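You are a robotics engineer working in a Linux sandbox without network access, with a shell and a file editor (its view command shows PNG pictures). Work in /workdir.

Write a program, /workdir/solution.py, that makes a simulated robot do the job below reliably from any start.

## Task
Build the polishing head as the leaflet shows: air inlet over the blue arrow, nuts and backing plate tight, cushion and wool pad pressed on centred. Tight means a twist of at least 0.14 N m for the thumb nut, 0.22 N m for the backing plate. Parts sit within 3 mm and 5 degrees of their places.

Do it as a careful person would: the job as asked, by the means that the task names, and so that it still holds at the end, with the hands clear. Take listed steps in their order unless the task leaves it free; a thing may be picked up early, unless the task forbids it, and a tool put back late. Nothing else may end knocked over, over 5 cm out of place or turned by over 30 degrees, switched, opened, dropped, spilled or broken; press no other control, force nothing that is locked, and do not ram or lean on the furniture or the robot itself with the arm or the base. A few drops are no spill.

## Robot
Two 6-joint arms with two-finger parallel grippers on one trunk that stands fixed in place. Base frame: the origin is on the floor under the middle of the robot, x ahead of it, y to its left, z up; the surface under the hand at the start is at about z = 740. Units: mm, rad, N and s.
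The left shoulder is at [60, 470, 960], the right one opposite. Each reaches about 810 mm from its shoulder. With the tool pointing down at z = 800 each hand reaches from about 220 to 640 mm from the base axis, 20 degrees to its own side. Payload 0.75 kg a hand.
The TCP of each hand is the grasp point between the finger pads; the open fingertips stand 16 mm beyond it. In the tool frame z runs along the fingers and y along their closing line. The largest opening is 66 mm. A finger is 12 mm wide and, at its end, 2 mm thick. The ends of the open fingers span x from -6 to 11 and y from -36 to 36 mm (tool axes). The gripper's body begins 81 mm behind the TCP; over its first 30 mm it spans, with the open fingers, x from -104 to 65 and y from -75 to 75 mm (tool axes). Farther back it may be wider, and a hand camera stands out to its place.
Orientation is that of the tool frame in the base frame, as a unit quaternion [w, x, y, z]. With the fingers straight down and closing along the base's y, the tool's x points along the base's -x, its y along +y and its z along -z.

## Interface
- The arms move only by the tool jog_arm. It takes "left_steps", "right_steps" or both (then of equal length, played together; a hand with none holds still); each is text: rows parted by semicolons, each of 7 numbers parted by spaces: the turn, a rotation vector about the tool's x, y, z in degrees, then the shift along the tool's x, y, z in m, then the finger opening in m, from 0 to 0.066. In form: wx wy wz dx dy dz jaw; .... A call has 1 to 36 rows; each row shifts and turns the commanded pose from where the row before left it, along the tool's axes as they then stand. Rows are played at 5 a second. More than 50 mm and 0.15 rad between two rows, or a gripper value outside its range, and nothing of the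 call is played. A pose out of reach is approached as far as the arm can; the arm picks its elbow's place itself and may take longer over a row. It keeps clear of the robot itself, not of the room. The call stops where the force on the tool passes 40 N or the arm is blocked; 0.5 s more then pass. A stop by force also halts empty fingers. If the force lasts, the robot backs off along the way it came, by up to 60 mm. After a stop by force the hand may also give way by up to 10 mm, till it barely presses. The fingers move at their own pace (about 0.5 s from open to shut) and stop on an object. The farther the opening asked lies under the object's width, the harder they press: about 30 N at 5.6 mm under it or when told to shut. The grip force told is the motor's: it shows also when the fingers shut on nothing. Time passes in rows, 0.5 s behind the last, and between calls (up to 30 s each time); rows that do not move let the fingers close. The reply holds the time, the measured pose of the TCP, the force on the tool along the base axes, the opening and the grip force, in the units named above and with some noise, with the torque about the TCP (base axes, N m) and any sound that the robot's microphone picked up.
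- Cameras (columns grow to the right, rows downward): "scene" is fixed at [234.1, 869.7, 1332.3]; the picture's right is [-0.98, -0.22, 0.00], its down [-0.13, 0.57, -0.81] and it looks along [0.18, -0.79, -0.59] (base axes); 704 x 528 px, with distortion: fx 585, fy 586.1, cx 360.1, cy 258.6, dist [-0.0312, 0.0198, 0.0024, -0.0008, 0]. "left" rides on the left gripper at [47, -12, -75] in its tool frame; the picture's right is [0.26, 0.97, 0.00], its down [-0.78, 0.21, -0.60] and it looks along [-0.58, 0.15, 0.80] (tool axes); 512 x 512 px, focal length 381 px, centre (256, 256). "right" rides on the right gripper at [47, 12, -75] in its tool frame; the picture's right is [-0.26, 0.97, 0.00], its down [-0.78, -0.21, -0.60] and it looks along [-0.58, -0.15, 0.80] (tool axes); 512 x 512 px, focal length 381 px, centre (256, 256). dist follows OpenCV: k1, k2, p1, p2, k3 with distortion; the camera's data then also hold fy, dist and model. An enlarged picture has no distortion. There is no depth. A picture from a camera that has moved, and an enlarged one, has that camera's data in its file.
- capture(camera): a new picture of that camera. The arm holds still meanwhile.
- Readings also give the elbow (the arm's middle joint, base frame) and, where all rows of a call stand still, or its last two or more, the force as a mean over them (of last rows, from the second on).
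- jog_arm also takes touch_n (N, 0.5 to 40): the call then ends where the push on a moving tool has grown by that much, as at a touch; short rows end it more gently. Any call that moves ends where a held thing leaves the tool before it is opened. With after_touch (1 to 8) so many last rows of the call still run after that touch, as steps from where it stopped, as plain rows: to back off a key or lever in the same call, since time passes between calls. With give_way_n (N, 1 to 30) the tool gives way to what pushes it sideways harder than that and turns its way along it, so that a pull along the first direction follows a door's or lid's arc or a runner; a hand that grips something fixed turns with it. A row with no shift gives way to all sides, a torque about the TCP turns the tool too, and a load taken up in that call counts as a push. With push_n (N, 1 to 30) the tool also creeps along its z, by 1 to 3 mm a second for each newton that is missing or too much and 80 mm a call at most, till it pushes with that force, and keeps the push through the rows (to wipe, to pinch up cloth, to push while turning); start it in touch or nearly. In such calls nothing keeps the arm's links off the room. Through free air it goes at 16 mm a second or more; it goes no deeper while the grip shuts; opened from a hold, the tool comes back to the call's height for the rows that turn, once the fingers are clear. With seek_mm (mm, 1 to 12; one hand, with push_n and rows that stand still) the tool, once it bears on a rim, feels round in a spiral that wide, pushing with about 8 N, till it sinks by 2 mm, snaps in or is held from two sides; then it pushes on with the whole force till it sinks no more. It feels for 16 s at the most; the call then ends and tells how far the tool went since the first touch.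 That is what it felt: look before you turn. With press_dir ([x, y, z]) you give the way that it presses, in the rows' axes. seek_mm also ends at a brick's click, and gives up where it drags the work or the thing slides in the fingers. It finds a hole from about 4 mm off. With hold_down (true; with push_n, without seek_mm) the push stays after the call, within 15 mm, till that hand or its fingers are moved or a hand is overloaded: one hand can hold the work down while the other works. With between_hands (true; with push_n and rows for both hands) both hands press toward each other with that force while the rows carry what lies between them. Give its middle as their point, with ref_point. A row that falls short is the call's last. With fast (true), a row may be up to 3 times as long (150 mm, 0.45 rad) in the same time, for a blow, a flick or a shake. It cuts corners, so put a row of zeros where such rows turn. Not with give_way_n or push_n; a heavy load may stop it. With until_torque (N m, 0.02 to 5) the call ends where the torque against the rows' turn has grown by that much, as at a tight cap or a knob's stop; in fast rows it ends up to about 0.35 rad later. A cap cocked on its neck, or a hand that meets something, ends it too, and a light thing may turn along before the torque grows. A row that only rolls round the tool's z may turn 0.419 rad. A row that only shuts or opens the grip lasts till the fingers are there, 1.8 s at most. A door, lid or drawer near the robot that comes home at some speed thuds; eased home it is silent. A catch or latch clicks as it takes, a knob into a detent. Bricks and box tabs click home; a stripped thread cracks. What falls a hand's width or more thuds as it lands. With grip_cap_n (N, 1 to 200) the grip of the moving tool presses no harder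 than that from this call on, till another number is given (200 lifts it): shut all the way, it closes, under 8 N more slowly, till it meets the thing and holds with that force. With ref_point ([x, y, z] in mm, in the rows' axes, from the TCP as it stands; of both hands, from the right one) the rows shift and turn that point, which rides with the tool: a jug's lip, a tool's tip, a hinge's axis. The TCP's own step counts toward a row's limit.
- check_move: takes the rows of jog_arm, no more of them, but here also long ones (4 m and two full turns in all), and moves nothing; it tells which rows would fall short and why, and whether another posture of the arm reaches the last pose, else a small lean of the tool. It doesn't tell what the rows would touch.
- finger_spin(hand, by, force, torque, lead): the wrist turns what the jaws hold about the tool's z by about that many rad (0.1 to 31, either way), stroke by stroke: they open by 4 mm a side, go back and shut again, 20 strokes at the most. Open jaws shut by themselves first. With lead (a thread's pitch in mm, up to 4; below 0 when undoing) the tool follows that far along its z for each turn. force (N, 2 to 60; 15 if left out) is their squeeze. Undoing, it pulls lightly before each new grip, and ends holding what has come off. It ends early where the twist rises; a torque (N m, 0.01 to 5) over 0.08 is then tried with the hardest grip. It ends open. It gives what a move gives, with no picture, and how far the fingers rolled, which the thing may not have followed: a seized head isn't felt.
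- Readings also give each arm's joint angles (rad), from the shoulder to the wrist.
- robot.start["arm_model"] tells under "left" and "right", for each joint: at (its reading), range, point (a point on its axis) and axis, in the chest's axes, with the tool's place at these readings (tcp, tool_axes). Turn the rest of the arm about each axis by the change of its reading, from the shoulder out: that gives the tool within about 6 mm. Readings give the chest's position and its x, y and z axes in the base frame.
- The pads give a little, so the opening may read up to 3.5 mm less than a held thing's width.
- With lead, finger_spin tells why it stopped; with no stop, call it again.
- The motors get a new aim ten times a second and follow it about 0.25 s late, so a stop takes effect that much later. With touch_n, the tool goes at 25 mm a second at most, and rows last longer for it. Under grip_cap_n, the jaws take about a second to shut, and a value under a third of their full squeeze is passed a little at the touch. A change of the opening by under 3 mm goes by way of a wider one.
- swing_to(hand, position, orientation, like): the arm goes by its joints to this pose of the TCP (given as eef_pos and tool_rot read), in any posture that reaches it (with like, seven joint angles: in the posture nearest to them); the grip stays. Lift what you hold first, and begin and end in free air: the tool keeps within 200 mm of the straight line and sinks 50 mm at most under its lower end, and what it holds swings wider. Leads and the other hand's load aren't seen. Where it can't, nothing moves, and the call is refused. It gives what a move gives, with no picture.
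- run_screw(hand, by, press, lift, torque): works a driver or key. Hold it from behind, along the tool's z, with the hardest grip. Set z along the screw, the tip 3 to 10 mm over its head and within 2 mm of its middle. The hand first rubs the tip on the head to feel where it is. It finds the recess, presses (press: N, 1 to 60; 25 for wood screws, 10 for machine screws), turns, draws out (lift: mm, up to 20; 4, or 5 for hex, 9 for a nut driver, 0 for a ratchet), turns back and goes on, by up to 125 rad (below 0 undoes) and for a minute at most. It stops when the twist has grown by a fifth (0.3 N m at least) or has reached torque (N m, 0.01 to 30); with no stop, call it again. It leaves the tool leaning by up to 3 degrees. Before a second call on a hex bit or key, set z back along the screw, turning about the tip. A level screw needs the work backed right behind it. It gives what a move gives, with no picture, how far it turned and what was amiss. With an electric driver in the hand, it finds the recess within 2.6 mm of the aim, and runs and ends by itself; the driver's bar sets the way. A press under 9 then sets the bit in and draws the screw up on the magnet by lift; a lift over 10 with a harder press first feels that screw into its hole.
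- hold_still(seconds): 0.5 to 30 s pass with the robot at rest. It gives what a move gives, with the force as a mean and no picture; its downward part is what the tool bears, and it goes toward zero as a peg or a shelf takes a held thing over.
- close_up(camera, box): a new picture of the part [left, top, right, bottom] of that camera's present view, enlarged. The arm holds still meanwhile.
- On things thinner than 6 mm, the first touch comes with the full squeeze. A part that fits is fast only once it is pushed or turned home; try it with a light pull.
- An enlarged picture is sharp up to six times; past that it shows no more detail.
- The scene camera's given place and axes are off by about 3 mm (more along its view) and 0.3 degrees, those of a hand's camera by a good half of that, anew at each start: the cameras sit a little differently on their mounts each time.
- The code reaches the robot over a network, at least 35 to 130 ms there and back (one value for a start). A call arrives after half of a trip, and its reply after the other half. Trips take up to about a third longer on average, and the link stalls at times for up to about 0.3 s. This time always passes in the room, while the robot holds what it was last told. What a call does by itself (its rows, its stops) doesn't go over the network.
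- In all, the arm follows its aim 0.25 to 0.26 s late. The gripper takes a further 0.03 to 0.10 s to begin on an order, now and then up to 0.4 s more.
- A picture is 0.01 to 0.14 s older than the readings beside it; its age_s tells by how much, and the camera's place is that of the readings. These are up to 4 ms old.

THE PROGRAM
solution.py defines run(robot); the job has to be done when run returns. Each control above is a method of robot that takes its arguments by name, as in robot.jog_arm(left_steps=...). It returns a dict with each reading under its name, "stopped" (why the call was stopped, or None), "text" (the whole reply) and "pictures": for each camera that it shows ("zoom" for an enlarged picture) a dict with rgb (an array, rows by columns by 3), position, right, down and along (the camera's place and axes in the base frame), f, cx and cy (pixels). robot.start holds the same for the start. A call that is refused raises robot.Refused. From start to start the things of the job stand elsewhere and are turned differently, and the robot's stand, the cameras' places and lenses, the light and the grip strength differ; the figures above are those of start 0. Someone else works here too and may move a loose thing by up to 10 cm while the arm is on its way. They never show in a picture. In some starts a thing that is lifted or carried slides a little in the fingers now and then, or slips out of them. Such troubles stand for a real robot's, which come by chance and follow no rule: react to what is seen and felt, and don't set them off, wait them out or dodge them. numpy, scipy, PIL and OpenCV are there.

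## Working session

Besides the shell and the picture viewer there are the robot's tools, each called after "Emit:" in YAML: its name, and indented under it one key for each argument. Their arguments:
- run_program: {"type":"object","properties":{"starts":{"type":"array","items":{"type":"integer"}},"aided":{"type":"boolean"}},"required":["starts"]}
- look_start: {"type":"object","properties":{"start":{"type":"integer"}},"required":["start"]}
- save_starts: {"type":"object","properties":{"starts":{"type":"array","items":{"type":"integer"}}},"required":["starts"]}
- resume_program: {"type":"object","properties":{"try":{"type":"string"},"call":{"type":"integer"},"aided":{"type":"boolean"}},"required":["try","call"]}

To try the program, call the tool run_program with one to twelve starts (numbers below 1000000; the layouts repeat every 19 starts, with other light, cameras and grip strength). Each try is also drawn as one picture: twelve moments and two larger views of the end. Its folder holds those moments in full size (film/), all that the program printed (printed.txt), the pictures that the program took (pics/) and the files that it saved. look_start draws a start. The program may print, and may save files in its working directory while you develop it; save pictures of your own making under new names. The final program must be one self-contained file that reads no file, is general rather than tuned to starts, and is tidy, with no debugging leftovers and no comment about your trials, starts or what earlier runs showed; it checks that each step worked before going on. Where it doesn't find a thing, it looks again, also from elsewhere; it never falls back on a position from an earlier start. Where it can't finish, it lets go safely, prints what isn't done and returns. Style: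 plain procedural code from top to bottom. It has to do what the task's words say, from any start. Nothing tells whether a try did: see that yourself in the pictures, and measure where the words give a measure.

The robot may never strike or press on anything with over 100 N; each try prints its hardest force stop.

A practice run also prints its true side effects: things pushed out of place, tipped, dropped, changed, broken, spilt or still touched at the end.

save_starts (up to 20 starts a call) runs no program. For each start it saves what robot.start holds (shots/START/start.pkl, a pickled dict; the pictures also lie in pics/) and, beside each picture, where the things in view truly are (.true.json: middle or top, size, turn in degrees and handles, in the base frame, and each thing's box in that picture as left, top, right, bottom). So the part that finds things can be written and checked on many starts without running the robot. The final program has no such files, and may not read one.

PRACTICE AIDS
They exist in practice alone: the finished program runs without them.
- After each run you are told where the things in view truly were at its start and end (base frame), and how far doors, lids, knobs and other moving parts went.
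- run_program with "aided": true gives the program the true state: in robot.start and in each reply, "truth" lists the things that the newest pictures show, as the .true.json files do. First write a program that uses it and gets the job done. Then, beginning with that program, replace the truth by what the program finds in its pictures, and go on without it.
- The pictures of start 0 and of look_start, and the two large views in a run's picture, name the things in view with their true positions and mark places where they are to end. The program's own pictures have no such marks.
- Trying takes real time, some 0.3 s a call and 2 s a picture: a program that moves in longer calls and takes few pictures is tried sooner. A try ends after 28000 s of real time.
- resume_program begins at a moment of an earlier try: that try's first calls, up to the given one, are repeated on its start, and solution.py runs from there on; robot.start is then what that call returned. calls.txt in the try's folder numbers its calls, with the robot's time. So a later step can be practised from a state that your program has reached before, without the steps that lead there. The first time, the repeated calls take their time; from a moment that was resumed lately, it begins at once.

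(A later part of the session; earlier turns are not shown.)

```bash
cd /workdir; cat dev/plan.py dev/survey.py
```

```text
# ---------------------------------------------------------------- planning the grasps
# width: across the grip; wall: the heights between which the fingers can hold it;
# turn: the period of its symmetry; entry: how far over its seat it meets the work;
# solids: upright cylinders (x, y, r, top) that bound it.

KINDS = {
    'motor': dict(width=23.0, wall=(57.7, 76), height=97, turn=360, entry=8,
                  solids=[(0, 0, 23, 58), (0, 0, 12, 78), (0, 0, 4, 96.5), (32, 0, 9, 37)]),
    'clamp': dict(width=33.5, wall=(6, 19), height=19, turn=120, entry=20,
                  solids=[(0, 0, 31, 6), (0, 0, 17, 19)] + [(*hole * 0.8, 19, 6) for hole in STUDS]),
    'nut': dict(width=19.8, wall=(0, 13), height=14, turn=0, entry=6.3, solids=[(0, 0, 10, 14)]),
    'guard': dict(width=58.0, wall=(0, 17), height=17, turn=0, entry=19.5, solids=[(0, 0, 29, 17)]),
    'plate': dict(width=51.4, wall=(13, 29), height=30, turn=0, entry=11, solids=[(0, 0, 26, 30)]),
    'cushion': dict(width=52.0, wall=(0, 11), height=12, turn=0, entry=2, solids=[(0, 0, 26, 12)]),
    'pad': dict(width=57.5, wall=(0, 13), height=18, turn=0, entry=2, solids=[(0, 0, 29, 18)]),
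}
# The parts in the leaflet's order, with where each is set down in the mounting flange's frame.
SEATS = ([('motor', pose(rot_z(180), [0, 0, 11])), ('clamp', shift(0, 0, 68.7))]
         + [('nut', shift(*stud, 80.7)) for stud in STUDS]
         + [('guard', shift(0, 0, 88.7)), ('plate', shift(0, 0, 96.6)),
            ('cushion', shift(0, 0, 121.7)), ('pad', shift(0, 0, 133.7))])
FLANGE_SOLIDS = ([(0, 0, 65, 18)] + [(x, y, 26, 18) for x, y in box(-47, 47, -47, 47)]
                 + [(x, y, 3, STUD_TOP) for x, y in STUDS])
TILTS = np.array([0, 4, 8, 12, 16, 20, 24, 28, 32, 36, 39, 42, 45, 48, 52, 55])
AZIMUTHS = np.arange(0, 360, 10)
LIFTING_REACH = 580  # how far out a shoulder can raise the motor
# How a part may lie after a fall: its axis's angles from upright, the height on the axis
# at which it is then gripped, and the corners (r, z) of its section.
FALLS = {
    'motor': dict(tilts=(90,), middle=52, section=[(22.45, 6.1), (22.45, 57.7), (11.5, 57.7), (11.5, 76.5),
                                                   (3.95, 76.5), (3.95, 96.5)]),
    'nut': dict(tilts=(90, 180), middle=9,
                section=[(3.3, 0), (6, 0), (6, 4), (9.9, 4), (9.9, 13.3), (9.2, 14), (3.3, 14)]),
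    'guard': dict(tilts=(90, 180), middle=11, section=[(4.4, 0), (24, 0), (29, 5), (29, 17), (26.4, 17)]),
    'plate': dict(tilts=(51, 90, 180), middle=24,
                  section=[(4.3, 0), (11, 0), (11, 16), (25.6, 18.8), (25.6, 29.3), (24.6, 30)]),
    'cushion': dict(tilts=(90, 180), middle=6, section=[(26, 0.5), (26, 11.5)]),
    'pad': dict(tilts=(180,), middle=9, section=[(22, 0), (28.7, 9), (22, 18)]),
}
CLINGING = ('cushion', 'pad')  # these look the same both ways up


def rest_height(name, tilt):
    """How high the grip's middle is when the part rests with its axis at this angle."""
    r, z = np.transpose(FALLS[name]['section'] + [(0, 0)])
    return (r * abs(np.sin(np.radians(tilt))) - (z - FALLS[name]['middle']) * np.cos(np.radians(tilt))).max()


def add_fallen_kind(name, tilt):
    """A fallen part counts as a kind of its own, with its top towards -x. A swing of the hand between two
    leans stands it up, or lays a nut from its head on its side, or takes a disc far enough to fall upright."""
    middle, section, low = FALLS[name]['middle'], FALLS[name]['section'], rest_height(name, tilt)
    height, radius = low + rest_height(name, 180 - tilt), max(np.hypot(r, z - middle) for r, z in section)
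    leans = (28, -23) if tilt < 90 else (48, -42) if tilt == 90 or name == 'nut' else (52, -60)
    KINDS[name, tilt] = dict(width=2 * rest_height(name, 90), wall=(max(low - 15, 0), low + 6), height=height,
                             turn=360 * (tilt < 180), solids=[(0, 0, radius, height)], leans=leans)
    lie = shift(0, 0, low) @ pose(rot([0, -np.radians(tilt), 0])) @ shift(0, 0, -middle)
    SHAPES[name, tilt] = SHAPES[name] if name == 'pad' else moved_shape(section_shape(section), lie)


def opening(kind):
    return min(66, KINDS[kind]['width'] + 16)


def radius_of(part):
    return max(norm(solid[:2]) + solid[2] for solid in KINDS[part['kind']]['solids'])


def grasp_pose(kind, p, azimuth, tilt, gap=2.2):
    """Tool pose that grips a thing standing at p deeply, with this gap under the fingertips."""
    low, high = KINDS[kind]['wall']
    height = low + gap + 5.2 * np.sin(np.radians(abs(tilt)))
    past = 0.6 * (high - height) * np.tan(np.radians(tilt))
    return tool_at(p + rot_z(azimuth) @ [past, 0, height], azimuth, tilt)


def over_tips(kind):
    """How far a gripped thing stands up between the fingers."""
    return KINDS[kind]['height'] - KINDS[kind]['wall'][0] - 2


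def cylinders(things):
    """Upright cylinders (x, y, r, top) round these (pose, solids) pairs."""
    return np.array([[*apply(T, [x, y, 0])[:2], r, T[2, 3] + top] for T, solids in things for x, y, r, top in solids])


def obstacles(without=None):
    others = [part for part in world['parts'] if part is not without and part['pose'] is not None]
    return cylinders([(world['flange'], FLANGE_SOLIDS)]
                     + [(part['pose'], KINDS[part['kind']]['solids']) for part in others])


def in_the_way(part):
    return np.r_[obstacles(part), world['furniture']]


def distance_to(points, solids):
    """Least distance of each set of points from the cylinders."""
    aside = np.hypot(points[..., :1] - solids[:, 0], points[..., 1:2] - solids[:, 1]) - solids[:, 2]
    return np.maximum(aside, points[..., 2:] - solids[:, 3]).min(axis=(-1, -2), initial=99)


def clearance(poses, jaw, solids):
    """How far the hand stays from the cylinders at each of these tool poses."""
    pieces = hand_corners(jaw)
    R, p = poses[..., :3, :3], poses[..., None, :3, 3]
    points = [np.linspace(*np.reshape(corners, (-1, 4, 3))[:2], 5).reshape(-1, 3) for corners in pieces[:2]]
    points += [np.linspace(c[4:], np.roll(c[4:], 1, axis=0), 2, endpoint=False).reshape(-1, 3) for c in pieces]
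    room = distance_to(np.concatenate(points) @ R.swapaxes(-1, -2) + p, solids)
    rims = [[x + dx, y + dy, top] for x, y, r, top in solids if r < 24 and top > p[..., 2].min() - 15
            for dx, dy in ring(r, 6 if r < 5 else 14)]
    if rims:
        rims = (np.array(rims) - p) @ R
        for planes in bulk(pieces)['solids']:
            room = np.minimum(room, (rims @ planes[:, :3].T + planes[:, 3]).max(axis=-1).min(axis=-1))
    return room


def posture_costs(hand, poses, care):
    """What speaks against these tool poses: an arm too straight or too low, a wrist too straight,
    or a hand too near the robot's stand."""
    wrist, rail = poses @ np.r_[WRIST, 1], poses @ [0, 0, -100, 1]
    out = wrist[..., :3] - arms[hand]['shoulder']
    reach = np.linalg.norm(out, axis=-1)
    slope, fold = np.arcsin(out[..., 2] / reach), np.arccos(np.minimum(reach / 606, 1))
    ahead = (unit(out[..., :2]) * poses[..., :2, 2]).sum(axis=-1)
    bend = ahead * np.sin(slope - fold) - poses[..., 2, 2] * np.cos(slope - fold)
    upper_arm = slope + fold + np.radians(arms[hand]['error'][1])
    near = np.maximum((260 - rail[..., 0]) * (rail[..., 2] < TABLE + 160),
                      (240 - wrist[..., 0]) * (wrist[..., 2] < TABLE + 190))
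    return (care * (np.maximum(reach - 555, 0) / 15) ** 2 + (np.maximum(0.55 - bend, 0) / 0.12) ** 2
            + (np.maximum(0.23 - upper_arm, 0) / 0.03) ** 2 + (np.maximum(near, 0) / 10) ** 2
            + 500.0 * ((reach > 593) | (reach < 200) | (upper_arm < 0.15) | (bend < 0.3)))


def grasp_costs(kind, p, solids, jaw, care, margin, gap=2.2, azimuths=AZIMUTHS, tilts=TILTS):
    """What speaks against each grasp (hand, tilt, azimuth) of a thing standing at p."""
    poses = np.array([[grasp_pose(kind, np.zeros(3), 0, tilt, gap)] for tilt in tilts])
    poses = shift(*p) @ np.array([pose(rot_z(azimuth)) for azimuth in azimuths]) @ poses
    room = clearance(poses, jaw, solids[np.linalg.norm(solids[:, :2] - p[:2], axis=1) - solids[:, 2] < 220])
    cost = 3 * np.maximum(1 - room / margin, 0) ** 2 + 10 * np.clip(1.5 - room, 0, 9)
    cost = cost + care * (np.c_[list(tilts)] / 24) ** 2
    turns = [np.abs(wrap(azimuths - outward(hand, p))) for hand in HANDS]
    costs = np.array([cost + posture_costs(hand, poses, care) + (turn / 110) ** 2 + 500.0 * (turn > 150)
                      for hand, turn in zip(HANDS, turns)])
    for hand, place, azimuth in world['failed_grasps']:
        costs[HANDS.index(hand)] += 2.5 * (norm(place - p) < 20) * (np.abs(wrap(azimuths - azimuth)) < 25)
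    return costs


def plan_strokes(part):
    """Hand, tilt and the two azimuths between which the fingers can swing round a screwed part."""
    kind, azimuths = part['kind'], np.arange(0, 360, 4)
    costs = grasp_costs(kind, part['pose'][:3, 3], in_the_way(part), KINDS[kind]['width'] + 7, 0.6, 4, 4.5, azimuths)
    worst = np.maximum.accumulate([np.roll(costs, -k, axis=-1) for k in range(51)])[3:]
    total = worst + 400 / azimuths[3:51, None, None, None]
    total[:, HANDS.index(world['working'])] -= 1
    span, hand, tilt, first = np.unravel_index(total.argmin(), total.shape)
    return HANDS[hand], TILTS[tilt], azimuths[first], azimuths[first] + azimuths[3 + span]


def free_spots(part, solids):
    """Places on the table, in front of the robot, where the part may be set down."""
    spots = [np.array([x, y, world['flange'][2, 3]]) for x in (320, 380, 440) for y in range(-240, 241, 60)]
    return [spot for spot in spots if distance_to(spot[None], solids * [1, 1, 1, 9]) > radius_of(part) + 20]


def gets_shut_in(part, earlier):
    """Whether the earlier parts, once they are mounted, will make this one hard to pick up."""
    kind, solids = part['kind'], in_the_way(part)
    head = cylinders([(world['flange'] @ other['seat'], KINDS[other['kind']]['solids']) for other in earlier])
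    now, later = [grasp_costs(kind, part['pose'][:3, 3], around, opening(kind), 0.3, 10).min()
                  for around in (solids, np.r_[solids, head])]
    log('shut in?', kind, now, later)
    return later > now + 2.5


def plan_leg(part, aside=False):
    """The next carry: hand, tilt, azimuth at the pick, turn on the way, and spot (None for the seat)."""
    kind, solids, seat = part['kind'], in_the_way(part), world['flange'] @ part['seat']
    places = [part['pose'][:3, 3]] + free_spots(part, solids)
    costs = np.array([grasp_costs(kind, p, solids, opening(kind), 0.3, 10) for p in places]
                     + [grasp_costs(kind, seat[:3, 3], solids, KINDS[kind]['width'] + 7, 1.0, 6)])
    n = len(AZIMUTHS)
    legs = np.array([(costs[:-1, None] + np.roll(costs, -turn, axis=-1)).min(axis=(2, 3, 4))
                     for turn in range(n)]).transpose(1, 2, 0) + 3
    legs[:, 0] = np.inf
    if aside:
        legs[0, -1] = np.inf
    wanted = heading(seat[:3, 0]) - heading(part['pose'][:3, 0])
    left = np.full((len(costs), n), np.inf)  # cost still to come, by place and turn made so far
    left[-1] = np.where(np.abs(wrap(AZIMUTHS - wanted, KINDS[kind]['turn'] or 10)) <= 5, 0, np.inf)
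    for _ in range(2):
        left[:-1] = np.array([(legs + np.roll(left, -made, axis=1)).min(axis=(1, 2)) for made in range(n)]).T
    to, turn = np.unravel_index((legs[0] + left).argmin(), left.shape)
    both = costs[0] + np.roll(costs[to], -turn, axis=-1)
    hand, tilt, azimuth = np.unravel_index(both.argmin(), both.shape)
    return dict(hand=HANDS[hand], tilt=TILTS[tilt], azimuth=AZIMUTHS[azimuth], turn=AZIMUTHS[turn],
                spot=places[to] if to < len(places) else None)


def plan_righting(part):
    """Hand and heading for swinging a fallen part upright where it lies, or else the carry to a better spot."""
    kind, solids, place, plans = part['kind'], in_the_way(part), part['pose'][:3, 3], []
    azimuths, any_way = heading(part['pose'][:3, 0]) + AZIMUTHS, KINDS[kind]['turn'] == 0
    here = grasp_costs(kind, place, solids, opening(kind), 0.3, 10, azimuths=azimuths)
    here = here + np.where((AZIMUTHS % 180 == 0) | any_way, 0, np.inf)
    for spot in [place] + free_spots(part, solids):
        there, swing = [grasp_costs(kind, spot, solids, opening(kind), 0.3, 10, azimuths=azimuths, tilts=tilts)
                        for tilts in (TILTS, KINDS[kind]['leans'])]
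        too_far = [[norm((spot - arms[hand]['shoulder'])[:2]) > LIFTING_REACH] for hand in HANDS]
        swing = swing.sum(axis=1) + 20 * np.array(too_far) + max(380 - spot[0], 0) / 20
        for turn, yaw in enumerate(azimuths):
            if spot is not place:
                both = here + np.roll(there, -turn, axis=-1)
                hand, tilt, azimuth = np.unravel_index(both.argmin(), both.shape)
                plans.append(dict(hand=HANDS[hand], tilt=TILTS[tilt], azimuth=azimuths[azimuth], spot=spot, yaw=yaw,
                                  cost=both.min() + swing[:, turn].min() + 3))
            elif place[2] < TABLE + 15 and (turn == 0 or any_way):
                plans.append(dict(hand=HANDS[swing[:, turn].argmin()], spot=None, yaw=yaw, cost=swing[:, turn].min()))
    return min(plans, key=lambda plan: plan['cost'])


def plan_carry(part, way):
    """The tool poses of the way, each raised so that the hand and the held part clear what stands there."""
    solids, levels = obstacles(part), TABLE + np.arange(45, 260, 5)
    places = np.array([(T @ part['held'])[:3, 3] for T in way])
    poses = np.array([[raised(T, level - place[2]) for level in levels] for T, place in zip(way, places)])
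    under = distance_to((poses @ part['held'])[..., None, :3, 3], solids + [0, 0, radius_of(part) + 10, 0])
    need = levels[((under > 18) & (clearance(poses, KINDS[part['kind']]['width'], solids) > 15)).argmax(axis=1)]
    need[[0, -1]] = np.maximum(need[[0, -1]], places[[0, -1], 2])
    apart = np.abs(np.arange(len(way)) - np.arange(len(way))[:, None])
    heights = (need - 12 * np.maximum(apart - 1, 0)).max(axis=1)
    return [raised(T, height - place[2]) for T, height, place in zip(way, heights, places)]


def plan_drawing_in(hand, part):
    """Shifts that take the held motor to where it can be lifted; none if it is there, or if no way is free."""
    p, solids, shoulder = part['pose'][:3, 3], in_the_way(part), arms[hand]['shoulder']
    if norm((p - shoulder)[:2]) < LIFTING_REACH + 5:
        return []
    kind = KINDS[part['kind']]
    outline = apply(part['pose'], [[x + dx, y + dy, 0] for x, y, r, _ in kind['solids'] for dx, dy in ring(r + 2, 8)])
    best, best_worth = [], 0
    for aside in range(-20, 21, 2):
        end = (shoulder + rot_z(outward(hand, p) + aside) @ [LIFTING_REACH, 0, 0] - p) * [1, 1, 0]
        k = np.linspace(0, 1, int(norm(end) / 5) + 3)[1:, None]
        for bow in (0, 0.4, -0.4, 0.8, -0.8):
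            way = k * end + bow * k * (1 - k) * np.cross(UP, end)
            poses = np.array([shift(*step) @ part['pose'] @ inv(part['held']) for step in way[1::2]])
            room = np.minimum(distance_to(outline + way[1::2, None], solids), clearance(poses, kind['width'], solids))
            worth = min(room.min(), 15) + np.minimum(room, 25).mean() - 0.03 * norm(end) * (1 + bow ** 2)
            if room.min() > 3 and worth > best_worth and posture_costs(hand, poses[-1], 0) < 4:
                best, best_worth = way, worth
    return best

# ---------------------------------------------------------------- finding things

# Kind: colour, least and most area seen (mm2), height of its middle, yaw after which it looks much the same.
LOOKS = {
    'flange': ('grey', 5000, 18000, 17, 90), 'motor': ('olive', 600, 5000, 35, 0),
    'clamp': ('blue', 2000, 8000, 7, 120), 'nut': ('yellow', 110, 900, 9, 0),
    'guard': ('yellow', 950, 5500, 9, 0), 'plate': ('black', 1100, 5000, 24, 0),
    'cushion': ('red', 600, 4500, 8, 0), 'pad': ('cream', 1200, 5500, 11, 0)}
BLUE_MARKS = {'flange': (FLANGE_TOP, 28, 52), 'motor': (31, 22, 48)}  # height, least and most radius
VIEWS = ((500, 70, -12), (330, 30, -12), (420, 430, -12), (660, 330, -5))  # x, y to the hand's side, tilt
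FAR_VIEWS = ((560, 620, -12), (330, 620, -12))
CELLS = np.stack(np.meshgrid(np.arange(600, 900, 10.0), np.arange(-700, 700, 10.0)), axis=-1)


def colour_masks(pic):
    """Sort the pixels by their colour against that of the table."""
    r, g, b = cv2.split(np.log(cv2.GaussianBlur(pic['rgb'].astype(np.float32), (0, 0), 1.0) + 3))
    brown = (np.abs(r - g - 0.21) < 0.1) & (np.abs(b - g + 0.22) < 0.13)
    red, blue, light = [c - np.median(c[brown]) if brown.any() else c for c in (r - g, b - g, g)]
    pale = (red < -0.075) & (red > -0.35) & (blue > -0.2)
    return {'table': (np.abs(red) < 0.075) & (np.abs(blue) < 0.14), 'yellow': blue < -0.35,
            'red': red > 0.3, 'blue': (red < -0.5) & (blue > 0.4),
            'cream': pale & (blue < 0.125) & (light > 0.2), 'olive': pale & (blue < 0.125) & (light < 0.2),
            'grey': pale & (blue > 0.125) & (light > 0.1), 'black': pale & (blue > 0.125) & (light < 0.1)}


def patches(pic, masks, camera, kind):
    """Places of the patches on the table that have this kind's colour and size."""
    colour, least, most, height, _ = LOOKS[kind]
    mask = cv2.morphologyEx(masks[colour].astype(np.uint8), cv2.MORPH_OPEN, np.ones((2, 2)))
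    mask = cv2.morphologyEx(mask, cv2.MORPH_CLOSE, np.ones((5, 5)))
    count, labels, stats, middles = cv2.connectedComponentsWithStats(mask)
    places = []
    for k in range(1, count):
        ray = camera[:3, :3] @ np.r_[(middles[k] + 0.5 - [pic['cx'], pic['cy']]) / pic['f'], 1]
        depth = (world['flange'][2, 3] + height - camera[2, 3]) / min(ray[2], -0.01)
        area = stats[k, cv2.CC_STAT_AREA] * (depth / pic['f']) ** 2 / max(-ray[2], 0.01)
        if least < area < most and unit(ray)[2] < -0.55 and abs(camera[1, 3] + depth * ray[1]) < 720:
            distance = cv2.distanceTransform((labels != k).astype(np.uint8), cv2.DIST_L2, 3) * depth / pic['f']
            if masks['table'][(distance > 15) & (distance < 45)].mean() > 0.25:
                places.append(camera[:3, 3] + depth * ray - height * UP)
    return places


def blue_heading(seen, kind):
    """The heading, from the thing's axis, of the blue arrow or inlet in the picture; None if it doesn't show."""
    pic, camera, (height, near, far) = seen['pic'], seen['camera'], BLUE_MARKS[kind]
    rgb = pic['rgb'].astype(float)
    rows, columns = np.nonzero(rgb[..., 2] > 1.6 * rgb[..., 0] + 10)
    rays = np.c_[columns + 0.5 - pic['cx'], rows + 0.5 - pic['cy'], np.full(len(rows), pic['f'])] @ camera[:3, :3].T
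    scale = (seen['pose'][2, 3] + height - camera[2, 3]) / np.minimum(rays[:, 2], -1)
    out = (camera[:3, 3] + scale[:, None] * rays - seen['pose'][:3, 3])[:, :2]
    on = np.abs(np.linalg.norm(out, axis=1) - (near + far) / 2) < (far - near) / 2
    if (scale[on] ** 2).sum() < 45 or norm(unit(out[on]).mean(axis=0)) < 0.95:
        return None
    return heading(out[on].mean(axis=0))


def match(hand, kind, place):
    """How well, and in which pose, a close-up shows a thing of this kind near the place."""
    others = [] if kind == 'flange' else scenery(None)
    if kind == 'flange':
        sigma, period, reach = [50, 50, 50, 8, 8, 360], 90, 25
    elif kind in LOOKS:
        sigma, period, reach = [15, 15, 2, 0.5, 0.5, 360], LOOKS[kind][4], 25 if kind == 'motor' else 10
    else:
        sigma, period, reach = [15, 15, 2, 1.5, 1.5, 360], KINDS[kind]['turn'], 5 + KINDS[kind]['solids'][0][2] / 2
    seen = look(hand, alone(kind), shift(*place), sigma, reach, others,
                [(0, 0, 0, 0, 0, yaw) for yaw in range(0, max(period, 1), 5)])
    if kind in BLUE_MARKS and seen['score'] > 0.3:
        mark = blue_heading(seen, kind)
        log('mark', mark)
        if mark is None:
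            return min(seen['score'], 0.4), seen['pose']
        T = seen['pose'] @ pose(rot_z(mark + 180 * (kind == 'flange') - heading(seen['pose'][:3, 0])))
        seen = look(hand, alone(kind), T, sigma, 5, others, [(0, 0, 0, 0, 0, yaw) for yaw in range(-9, 10, 3)])
    log('identify', kind, place, seen['score'], heading(seen['pose'][:3, 0]), 'dz', seen['pose'][2, 3] - place[2])
    return seen['score'], upright(seen['pose'], place[2])


def identify(hand, kinds, place):
    """Which of the kinds is near the place, and its pose; that is None where the close-ups leave a doubt."""
    best, kind, T = 0, kinds[0], None
    for other in kinds:
        score, A = match(hand, other, place)
        score += 0.1 * (other[-1] == 180)  # a part on its head shows most edges of an upright one too
        if score > best + 0.03:
            best, kind, T = score, other, A
    world['doubts'] = [other for other in world['doubts'] if norm(place - other) > 30]
    if 0.3 < best <= 0.5:
        world['doubts'].append(place)
    return (kind, T) if best > 0.5 else (kinds[0], None)


def view(hand, p, turn, tilt):
    use(hand)
    travel(hand, within_reach(hand, view_pose(hand, p, outward(hand, p) + turn, tilt, 420), 575), TABLE + 280, 66)
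    pic = picture(hand)
    return hand, pic, colour_masks(pic)


def views():
    """One view of the table after another, then of the doubtful places; later rounds look wider and turned."""
    for turn in (0, 50, -50):
        world['doubts'] = []
        for hand in sorted(HANDS, key=lambda hand: hand != world['working']):
            for x, y, tilt in VIEWS + FAR_VIEWS * (turn != 0):
                yield view(hand, np.array([x, arms[hand]['side'] * y, TABLE]), turn, tilt)
        for p in world['doubts'][:3]:
            yield view('left' if p[1] > 0 else 'right', p, turn, -15)


def find_flange():
    for hand, pic, masks in views():
        for place in patches(pic, masks, camera_pose(hand), 'flange'):
            T = identify(hand, ['flange'], place)[1]
            if T is not None:
                world['flange'] = T
                return
    raise Trouble('the mounting flange was not found')


def note_bare_table(hand, pic, masks):
    """Remember where the table is seen; what covers it widely counts as rising towards the back."""
    P = apply(inv(camera_pose(hand)), np.dstack([CELLS, np.full(CELLS.shape[:2], world['flange'][2, 3])]))
    world['bare'] |= cv2.remap(masks['table'].astype(np.uint8), pixels(pic, P).astype(np.float32), None,
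                               cv2.INTER_NEAREST) > 0
    covered = 1 - cv2.morphologyEx(world['bare'].astype(np.uint8), cv2.MORPH_OPEN, np.ones((4, 4)))
    covered = cv2.morphologyEx(covered, cv2.MORPH_OPEN, np.ones((13, 13)), borderValue=0)
    solids = np.dstack([CELLS, 24 * covered, TABLE + 10 + 14 * covered.cumsum(axis=1).clip(0, 20)])[::3, ::3]
    world['furniture'] = solids[solids[..., 2] > 0]


def ways_to_lie(name):
    """The kinds that a part may be found as."""
    tilts = FALLS[name]['tilts'] if name in world['fallen'] and name in FALLS else ()
    return [name] + [(name, tilt) for tilt in tilts if not (name in CLINGING and tilt == 180)]


def find_parts(least_views=1):
    """Find all loose parts anew."""
    loose = [part for part in world['parts'] if not part['seated']]
    for part in loose:
        part.update(kind=part['name'], pose=None, sure=(part['name'], 180) not in ways_to_lie(part['name']))
    for count, (hand, pic, masks) in enumerate(views(), 1):
        note_bare_table(hand, pic, masks)
        for name in dict.fromkeys(part['name'] for part in loose):
            for place in patches(pic, masks, camera_pose(hand), name):
                missing = [part for part in loose if part['name'] == name and part['pose'] is None]
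                known = [part['pose'][:2, 3] for part in loose if part['name'] == name and part['pose'] is not None]
                if missing and all(norm(p - place[:2]) > 16 for p in known):
                    missing[0]['kind'], missing[0]['pose'] = identify(hand, ways_to_lie(name), place)
        if count >= least_views and all(part['pose'] is not None for part in loose):
            return
```

```bash
cd /workdir; cat dev/arm.py dev/see.py; cat /tmp/zone2.py
```

```text
# ---------------------------------------------------------------- arm model
# Poses are true ones in the base frame unless they are called "read".
# The error terms are: 6 joint offsets (degrees), a twist of the tool,
# 3 sags under the arm's weight, and a shift of the shoulder.

ERROR_MEAN = np.r_[np.zeros(12), 0.7, 0.55, 0.15, np.zeros(3)]
ERROR_SIGMA = np.r_[[2.5] * 6, [1.0] * 3, [0.3] * 3, 0.3, 0.3, 0.1, 1.5, 1.5, 1.5]
JOINTS = [0, 1, 3, 4, 5, 6]
HANDS = ('left', 'right')
TIP = np.array([3.7, 0, 16])  # between the ends of the fingers, in the tool frame
WRIST = np.array([0, 0, -200])
world = {}
arms = {}


def forward(hand, q):
    """Tool pose by the arm model, with each joint's point and axis."""
    arm, T, joints = arms[hand], shift(*world['chest']), []
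    for point, axis, angle in zip(arm['points'], arm['axes'], q - arm['at']):
        joints.append((apply(T, point), T[:3, :3] @ axis))
        R = cv2.Rodrigues(axis * angle)[0]
        T = T @ pose(R, point - R @ point)
    return T @ arm['tool'], np.array(joints)


def jacobian(T, joints):
    return np.c_[np.cross(joints[:, 1], T[:3, 3] - joints[:, 0]), joints[:, 1]].T


def inverse(hand, goal, q):
    for _ in range(30):
        T, joints = forward(hand, q)
        miss = np.r_[goal[:3, 3] - T[:3, 3], 200 * rotvec(goal[:3, :3] @ T[:3, :3].T)]
        if norm(miss) < 0.01:
            break
        J = jacobian(T, joints) * np.c_[[1, 1, 1, 200, 200, 200]]
        step = np.linalg.solve(J.T @ J + 4 * np.eye(6), J.T @ miss)
        q = q + step * min(1, 0.3 / np.abs(step).max())
        q[2] = max(q[2], arms[hand]['straight'] + 0.05)
    return q


def joint_errors(T, joints, error):
    levers = (np.cross(apply(T, [-12, 0, -110]) - joints[:, 0], -UP) * joints[:, 1]).sum(axis=1)
    return np.radians(error[:6] + np.r_[0, error[12:15] / [500, 300, 30], 0, 0] * levers)


def true_from_read(hand, read, q, error):
    T, joints = forward(hand, q)
    bent = forward(hand, q + joint_errors(T, joints, error))[0]
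    return shift(*error[15:]) @ bent @ inv(T) @ read @ twist(error[6:12])


def joints_for(hand, goal, q):
    """The joint readings at which the tool truly is at goal."""
    error = arms[hand]['error']
    q = inverse(hand, shift(*-error[15:]) @ goal @ inv(twist(error[6:12])), q)
    return q - joint_errors(*forward(hand, q), error)


def reading(name, hand):
    return world['reply'][hand + '_' + name]


def read_pose(hand):
    w, x, y, z = reading('tool_rot', hand)
    return pose(Rotation.from_quat([x, y, z, w]).as_matrix(), reading('eef_pos', hand))


def read_joints(hand):
    return inverse(hand, read_pose(hand), np.array(reading('joint angles', hand))[JOINTS])


def tool_pose(hand):
    return true_from_read(hand, read_pose(hand), read_joints(hand), arms[hand]['error'])


def camera_pose(hand):
    return tool_pose(hand) @ arms[hand]['eye']


def picture_pose(pic):
    U, _, V = np.linalg.svd(np.c_[pic['right'], pic['down'], pic['along']])
    return pose(U @ V, pic['position'])


def set_up(robot):
    world.update(robot=robot, reply=robot.start, lenses=robot.start['pictures'], heard='',
                 chest=np.array(robot.start['chest position']))
    for hand, side in zip(HANDS, (1, -1)):
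        model = robot.start['arm_model'][hand]
        points, at = np.array(model['point'])[JOINTS], np.array(model['at'])[JOINTS]
        U, _, V = np.linalg.svd(np.array(model['tool_axes']).T)
        bend = np.arccos(unit(points[2] - points[1]) @ unit(points[4] - points[2]))
        arm = arms[hand] = {
            'points': points, 'axes': unit(np.array(model['axis'])[JOINTS]), 'at': at,
            'tool': pose(U @ V, model['tcp']), 'straight': at[2] - bend, 'side': side,
            'limits': np.array(model['range'])[JOINTS].T + [[0.05], [-0.05]],
            'shoulder': points[1] + world['chest'], 'error': ERROR_MEAN.copy(), 'views': [],
            'jaw': 66.0, 'friction': np.zeros(6), 'bias': np.zeros(6)}
        arm['eye'] = inv(read_pose(hand)) @ picture_pose(robot.start['pictures'][hand])
        start_afresh(hand)


def start_afresh(hand):
    """Take the arm's present pose as its aim."""
    q = read_joints(hand)
    arms[hand].update(aim=q, want=q, commanded=forward(hand, q)[0], goal=tool_pose(hand),
                      trim=np.zeros(6), way=np.zeros(6), drag=np.zeros(6))


def tool_at(p, azimuth, tilt):
    """Tool pose with its tip at p and level fingers that lean by tilt towards the azimuth."""
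    return pose(rot_z(azimuth) @ rot([0, np.pi - np.radians(tilt), 0]), p) @ shift(*-TIP)


def outward(hand, p):
    return heading(np.asarray(p)[:2] - arms[hand]['shoulder'][:2])


def within_reach(hand, T, most=590):
    """The pose T, drawn in towards the shoulder if the arm would be too straight."""
    out = apply(T, WRIST) - arms[hand]['shoulder']
    excess = norm(out[:2]) - np.sqrt(most ** 2 - out[2] ** 2)
    return shift(*-max(excess, 0) * unit(out[:2]), 0) @ T


# ---------------------------------------------------------------- moving
# The joints trail their aim by their friction, so the aim leads the wanted angle
# by that much; what error is left is trimmed out from the readings.

class Trouble(Exception):
    """A step did not work."""


def call(name, **arguments):
    try:
        reply = getattr(world['robot'], name)(**arguments)
    except world['robot'].Refused as refusal:
        start_afresh(world['working'])
        raise Trouble('%s was refused: %s' % (name, refusal))
    if 'left_eef_pos' in reply:
        world['reply'] = reply
    world['heard'] += ''.join(line for line in reply['text'].split('\n') if 'heard' in line)
    return reply


def reset_aim(hand):
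    """Command the present pose outright, so that the robot counts later rows from the same pose as this program."""
    arm = arms[hand]
    start_afresh(hand)
    q = np.clip(aim_for(hand, arm['want']), *arm['limits'])
    T = forward(hand, q)[0]
    call('swing_to', hand=hand, position=T[:3, 3].tolist(), like=np.insert(q, 2, 0).tolist(),
         orientation=np.roll(Rotation.from_matrix(T[:3, :3]).as_quat(), 1).tolist())
    arm.update(aim=q, commanded=T)


def send(hand, aims, jaw=None):
    """Send the motors' aim through these joint angles; a new opening of the fingers comes first."""
    arm, rows = arms[hand], []
    if jaw is not None and jaw != arm['jaw']:
        arm['jaw'], aims = jaw, [arm['aim']] + aims
    for q in np.clip(aims, *arm['limits']):
        whole = untwist(inv(forward(hand, arm['aim'])[0]) @ forward(hand, q)[0])
        parts = int(max(norm(whole[:3]) / 42, norm(whole[3:]) / 7.5)) + 1
        for q in np.linspace(arm['aim'], q, parts + 1)[1:]:
            step = inv(arm['commanded']) @ forward(hand, q)[0]
            turn, stride = rotvec(step).round(4), step[:3, 3].round(1)  # rows are played to this fineness
            rows.append(' '.join('%.6f' % v for v in (*np.degrees(turn), *stride / 1000, arm['jaw'] / 1000)))
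            arm.update(aim=q, commanded=arm['commanded'] @ pose(rot(turn), stride))
    for first in range(0, len(rows), 36):
        reply = call('jog_arm', **{hand + '_steps': ';'.join(rows[first:first + 36])})
        if reply['stopped']:
            start_afresh(hand)
            raise Trouble('the %s arm was stopped: %s' % (hand, reply['stopped']))
        if 'out of reach' in reply['text']:
            reset_aim(hand)
            raise Trouble('a pose was out of the %s arm\'s reach' % hand)


def shoulder_load(hand, q):
    """How the shoulder's friction and its sag grow as the arm reaches out."""
    lever = norm(forward(hand, q)[0][:2, 3] - arms[hand]['shoulder'][:2]) / 550
    return np.array([1, min(1.15, 0.25 + 0.8 * lever), 1, 1, 1, 1]), np.array([0, -0.018 * lever, 0, 0, 0, 0])


def aim_for(hand, q):
    arm = arms[hand]
    scale, sag = shoulder_load(hand, q)
    return q + sag + arm['bias'] + arm['trim'] + (0.72 * arm['way'] + 0.28 * arm['drag']) * arm['friction'] * scale


def note_turning(arm, dq):
    """Most of a joint's friction changes sides at once, the rest as it goes on."""
    arm['way'] = np.where(np.abs(dq) > 0.0006, np.sign(dq), arm['way'])
    arm['drag'] = np.sign(dq) + (arm['drag'] - np.sign(dq)) * np.exp(-np.abs(dq) / 0.01)


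def follow(hand, poses, jaw=None):
    arm, aims = arms[hand], []
    for T in poses:
        q = joints_for(hand, within_reach(hand, T, 597), arm['want'])
        note_turning(arm, q - arm['want'])
        arm.update(want=q, goal=T)
        aims.append(aim_for(hand, q))
    send(hand, aims, jaw)


def between(A, B, step):
    turn = rotvec(B[:3, :3] @ A[:3, :3].T)
    n = int(max(norm(B[:3, 3] - A[:3, 3]) / step, norm(turn) / min(0.11, step / 150))) + 1
    return [pose(rot(turn * k / n) @ A[:3, :3], A[:3, 3] + (B[:3, 3] - A[:3, 3]) * k / n)
            for k in range(1, n + 1)]


def move(hand, goal, jaw=None, step=20):
    """A straight move that slows down at its end."""
    poses = [arms[hand]['goal']] + between(arms[hand]['goal'], goal, step)
    follow(hand, poses[1:-1] + between(poses[-2], goal, step / 3), jaw)


def lean_of(hand, T):
    """The tip's place, the tool's azimuth from the outward direction, and its lean."""
    tip, azimuth = apply(T, TIP), heading(T[:3, 1]) - 90
    return tip, wrap(azimuth - outward(hand, tip)), np.degrees(np.arctan2(-T[2, 0], -T[2, 2]))


def way_across(hand, start, goal, pace):
    """Tool poses from start to goal, with the tip on a straight line and the wrist turning the way that it can."""
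    (a, turn_a, tilt_a), (b, turn_b, tilt_b) = lean_of(hand, start), lean_of(hand, goal)
    n = int(max(norm((b - a)[:2]) / 35, abs(turn_b - turn_a) / 6, abs(tilt_b - tilt_a) / 4) / pace) + 2
    return [tool_at(tip, outward(hand, tip) + turn, tilt) for tip, turn, tilt
            in zip(np.linspace(a, b, n), np.linspace(turn_a, turn_b, n), np.linspace(tilt_a, tilt_b, n))]


def go_by(hand, way, goal, jaw=None, pace=1.0):
    """Go through the poses of the way and then to the goal, slowing down at the end."""
    poses = [arms[hand]['goal']]
    for T in way:
        poses += between(poses[-1], within_reach(hand, T), (22 if len(poses) == 1 else 50) * pace)
    poses += between(poses[-1], goal, 18 * pace)
    arms[hand]['trim'] = np.zeros(6)
    follow(hand, poses[1:-1] + between(poses[-2], goal, 6), jaw)


def check_aim(hand):
    """Hard twists can turn the robot's commanded pose away from the one kept here; then set it anew."""
    arm = arms[hand]
    off = read_joints(hand) - np.clip(arm['want'] + arm['trim'], *arm['limits'])
    turn = np.degrees(jacobian(*forward(hand, arm['want']))[3:] @ off)
    if abs(turn[2]) > 1.2 or norm(turn) > 3:
        log('HEADING', turn)
        reset_aim(hand)


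def travel(hand, goal, height, jaw=None):
    """Go up, across with the tip at least this high, and down to the goal."""
    check_aim(hand)
    ends = [raised(T, max(0, height - apply(T, TIP)[2])) for T in (arms[hand]['goal'], goal)]
    go_by(hand, way_across(hand, *ends, 1.0), goal, jaw)


def miss(hand, point=TIP):
    """Shift of a point of the tool (mm) and turn (degrees) still wanted, in base axes."""
    T, goal = tool_pose(hand), arms[hand]['goal']
    return np.r_[apply(goal, point) - apply(T, point), np.degrees(rotvec(goal[:3, :3] @ T[:3, :3].T))]


def trim(hand, point, error):
    """Change the aim to take out this error, sparing the joints that stick most."""
    arm = arms[hand]
    T, joints = forward(hand, read_joints(hand))
    scale = np.array([0.15, 0.15, 0.7, 0.35, 0.35, 0.35])
    J = jacobian(T @ shift(*point), joints) * np.c_[[1, 1, 1, 57.3, 57.3, 57.3]] / scale[:, None]
    freedom = np.array([4, 5, 8, 10, 10, 20]) * 1e-3
    for _ in range(2):
        dq = np.linalg.solve(J.T @ J + np.diag(freedom ** -2.0), J.T @ (error / scale))
        stuck = (dq * arm['way'] < 0) & (np.abs(dq) < 0.3 * arm['friction'])
        freedom[stuck] = 1e-6
    note_turning(arm, dq)
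    arm['trim'] = np.clip(arm['trim'] + 0.8 * dq, -0.06, 0.06)


def settle(hand, point=TIP, side=0.4, height=1.0, turn=0.8, tries=8):
    """Work the tool onto its goal in free air."""
    for _ in range(tries):
        error = miss(hand, point)
        if norm(error[:2]) < side and abs(error[2]) < height and norm(error[3:]) < turn:
            return
        trim(hand, point, error)
        send(hand, [aim_for(hand, arms[hand]['want'])] * 2)


def measure_friction(hand):
    """Swing each joint to and fro a little and see how far it trails."""
    arm, lags = arms[hand], []
    for way in (-1, 1, -1, 1, -1):
        send(hand, [arm['want'] + way * 0.05 * k for k in (-0.4, 0.1, 0.5, 0.75, 0.9, 1)])
        lags.append(arm['aim'] - read_joints(hand))
    ahead, back = np.mean(lags[1::2], axis=0), np.mean(lags[2::2], axis=0)
    scale, sag = shoulder_load(hand, arm['want'])
    friction = np.maximum(ahead - back, 0) / 2 / scale
    arm.update(friction=np.minimum(friction, [0.006, 0.03, 0.015, 0.003, 0.003, 0.004]),
               bias=(ahead + back) / 2 - sag, trim=np.zeros(6), way=np.ones(6), drag=np.ones(6))
    log('friction', 1000 * friction, 1000 * arm['bias'])
    follow(hand, [arm['goal']] * 2)


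def set_jaw(hand, jaw):
    send(hand, [arms[hand]['aim']], jaw)

# ---------------------------------------------------------------- looking with a hand

def picture(camera):
    call('hold_still', seconds=0.5)
    return call('capture', camera=camera)['pictures'][camera]


def enlarged(camera, P):
    """A close-up round the points P, which are given in the camera's frame."""
    lens = world['lenses'][camera]
    u = pixels(lens, P)
    full = np.array(lens['rgb'].shape[1::-1])
    low, high = np.clip(u.min(axis=0), 0, full), np.clip(u.max(axis=0), 0, full)
    size = np.clip(((high - low) / full).max(), 0.17, 1) * full
    corner = np.clip((low + high - size) / 2, 0, full - size)
    return call('close_up', camera=camera, box=[int(v) for v in (*corner, *(corner + size))])['pictures']['zoom']


def alone(kind):
    return [(SHAPES[kind], np.eye(4))]


def shapes_of(parts, frame):
    return [(SHAPES[part['kind']], inv(frame) @ part['pose']) for part in parts]


def look(hand, group, T, sigma, reach, others=(), trials=((0,) * 6,)):
    """Fit a group that is expected at T in a close-up; others are things that may hide it."""
    call('hold_still', seconds=0.5)
    camera = camera_pose(hand)
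    prior = inv(camera) @ T
    P = edge_samples(group, prior)[0]
    P = apply(prior, P[::5])
    pic = enlarged(hand, np.concatenate([P + [dx, dy, 0] for dx, dy in ring(reach + 3, 4)]))
    blockers = [(bulk(hand_corners(reading('grip_width', hand))[:2]), inv(arms[hand]['eye']))]
    blockers += [(shape, inv(camera) @ A) for shape, A in others]
    fit = fit_pose(pic, group, prior, sigma, blockers, reach, trials)
    note_fit(pic, group, fit, prior, blockers)
    return {'pose': camera @ fit['pose'], 'score': fit['score'] * min(1, fit['count'] / 40),
            'pic': pic, 'camera': camera}


def view_pose(hand, p, azimuth, tilt, distance):
    """Tool pose from which the hand's camera sees p a little above the fingertips."""
    T = tool_at(np.zeros(3), azimuth, tilt)
    camera = T @ arms[hand]['eye']
    return shift(*(p - apply(camera, unit([0, -0.15, 1]) * distance))) @ T


# ---------------------------------------------------------------- calibration

def find_eye(hand):
    """Where the hand's camera truly sits, from the open fingers in its picture."""
    arm = arms[hand]
    fit = fit_pose(picture(hand), [(finger_edges(reading('grip_width', hand)), np.eye(4))],
                   inv(arm['eye']), [3, 3, 3, 0.2, 0.2, 0.2],
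                   trials=[(0, 0, z, 0, 0, 0) for z in range(-10, 11, 2)], keep=4)
    log('eye', fit['score'], inv(fit['pose'])[:3, 3] - arm['eye'][:3, 3])
    if fit['score'] > 0.58:
        arm['eye'] = inv(fit['pose'])
    return fit['score'] > 0.58


def fit_errors():
    """Fit the arms' error terms and the mounting flange's place to all views of it."""
    def misses(x):
        W, out = pose(rot_z(x[3]), x[:3]), [[(x[2] - TABLE) / 3]]
        for hand, error in zip(HANDS, x[4:].reshape(2, -1)):
            out.append((error - ERROR_MEAN) / ERROR_SIGMA)
            for read, q, seen in arms[hand]['views']:
                out.append(untwist(inv(true_from_read(hand, read, q, error)) @ W @ seen) / ([0.7] * 3 + [0.15] * 3))
        return np.concatenate(out)

    W = world['flange']
    x = np.r_[W[:3, 3], heading(W[:3, 0]), arms['left']['error'], arms['right']['error']]
    x = least_squares(misses, x, x_scale='jac', max_nfev=6).x
    log('calib', x[:4], np.sqrt(np.mean(misses(x) ** 2)))
    world['flange'] = pose(rot_z(x[3]), x[:3])
    for hand, error in zip(HANDS, x[4:].reshape(2, -1)):
        arms[hand]['error'] = error
        arms[hand]['goal'] = tool_pose(hand)


def wake(hand):
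    """Learn the arm's friction and its camera's place, high over the table."""
    use(hand)
    p = [430, arms[hand]['side'] * 180, TABLE + 250]
    travel(hand, tool_at(p, outward(hand, p), 0), p[2], 66)
    reset_aim(hand)
    measure_friction(hand)
    for turn in (0, 40, -40):
        travel(hand, tool_at(p, outward(hand, p) + turn, 0), p[2])
        if find_eye(hand):
            return
    raise Trouble('the %s camera does not show its fingers' % hand)


def calibrate(hand):
    """Look at the mounting flange from several sides to learn how the readings are off."""
    arm, group = arms[hand], alone('flange')
    use(hand)
    for turn, tilt, distance in ((0, 10, 330), (-50, 0, 300), (-60, 25, 260), (0, 25, 260),
                                 (60, 25, 260), (50, 0, 300), (0, -10, 250), (0, 0, 230)):
        W = world['flange']
        T = view_pose(hand, apply(W, [0, 0, 30]), outward(hand, W[:3, 3]) + turn, tilt, distance)
        travel(hand, within_reach(hand, raised(T, max(0, TABLE + 160 - T[2, 3])), 580), TABLE + 140)
        reach, trials = 15, [(0,) * 6]
        if not arm['views']:
            reach, trials = 70, [(0, 0, z, 0, 0, yaw) for yaw in (-9, -6, -3, 0, 3, 6, 9) for z in (-10, 10)]
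        seen = look(hand, group, W, [50, 50, 50, 8, 8, 8], reach, trials=trials)
        if seen['score'] < 0.55 or reach > 15:
            seen = look(hand, group, seen['pose'], [50, 50, 50, 8, 8, 8], 5)
        if seen['score'] > 0.5:
            arm['views'].append((read_pose(hand), read_joints(hand), inv(seen['pose']) @ tool_pose(hand)))
            fit_errors()
    if len(arm['views']) < 4:
        raise Trouble('the %s hand could not see the mounting flange well' % hand)
exec(open('/workdir/dev/off.py').read())
set_up(Fake(14)); world.update(failed_grasps=[],furniture=np.zeros((0,4)),working='left')
AZ=np.arange(-130,131,5); TL=np.arange(20,66,3)
def best(p,sol,rolls):
    poses=np.array([[[tool_at(p,a,t)@shift(*TIP)@pose(rot_z(r))@shift(*-TIP) for a in AZ] for t in TL] for r in rolls])
    room=clearance(poses,0,sol); 
    low=(np.concatenate(hand_corners(0)[2:])@poses[...,:3,:3].swapaxes(-1,-2)+poses[...,None,:3,3])[...,2].min(-1)-740
    room=np.minimum(room,low)
    cost=3*np.maximum(1-room/10,0)**2+10*np.clip(1.5-room,0,9)
    return min((cost+posture_costs(h,poses,.3)).min() for h in HANDS)
for rolls in ((0,),(-40,-20,0,20,40)):
  for fy,k in ((70,4),(70,8),(-80,4)):
    F=shift(490,fy,740); kind=SEATS[k][0]
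    parts=[dict(kind=n,name=n,seat=s,pose=F@s,seated=True) for n,s in SEATS[:k]]
    world.update(flange=F,parts=parts); sol=obstacles()
    print('rolls',rolls,'fixture y',fy,kind); ys=range(-90,151,20) if fy>0 else range(-150,91,20); print('     '+''.join('%5d'%y for y in ys))
    for x in (570,590,610,630,650,670):
        print('%4d '%x+''.join('%5s'%('#' if max(abs(x-490),abs(y-fy))<65+KINDS[kind]['width']/2 else '%d'%min(999,best(np.array([x,y,740.+KINDS[kind]['height']]),sol,rolls))) for y in ys))
```

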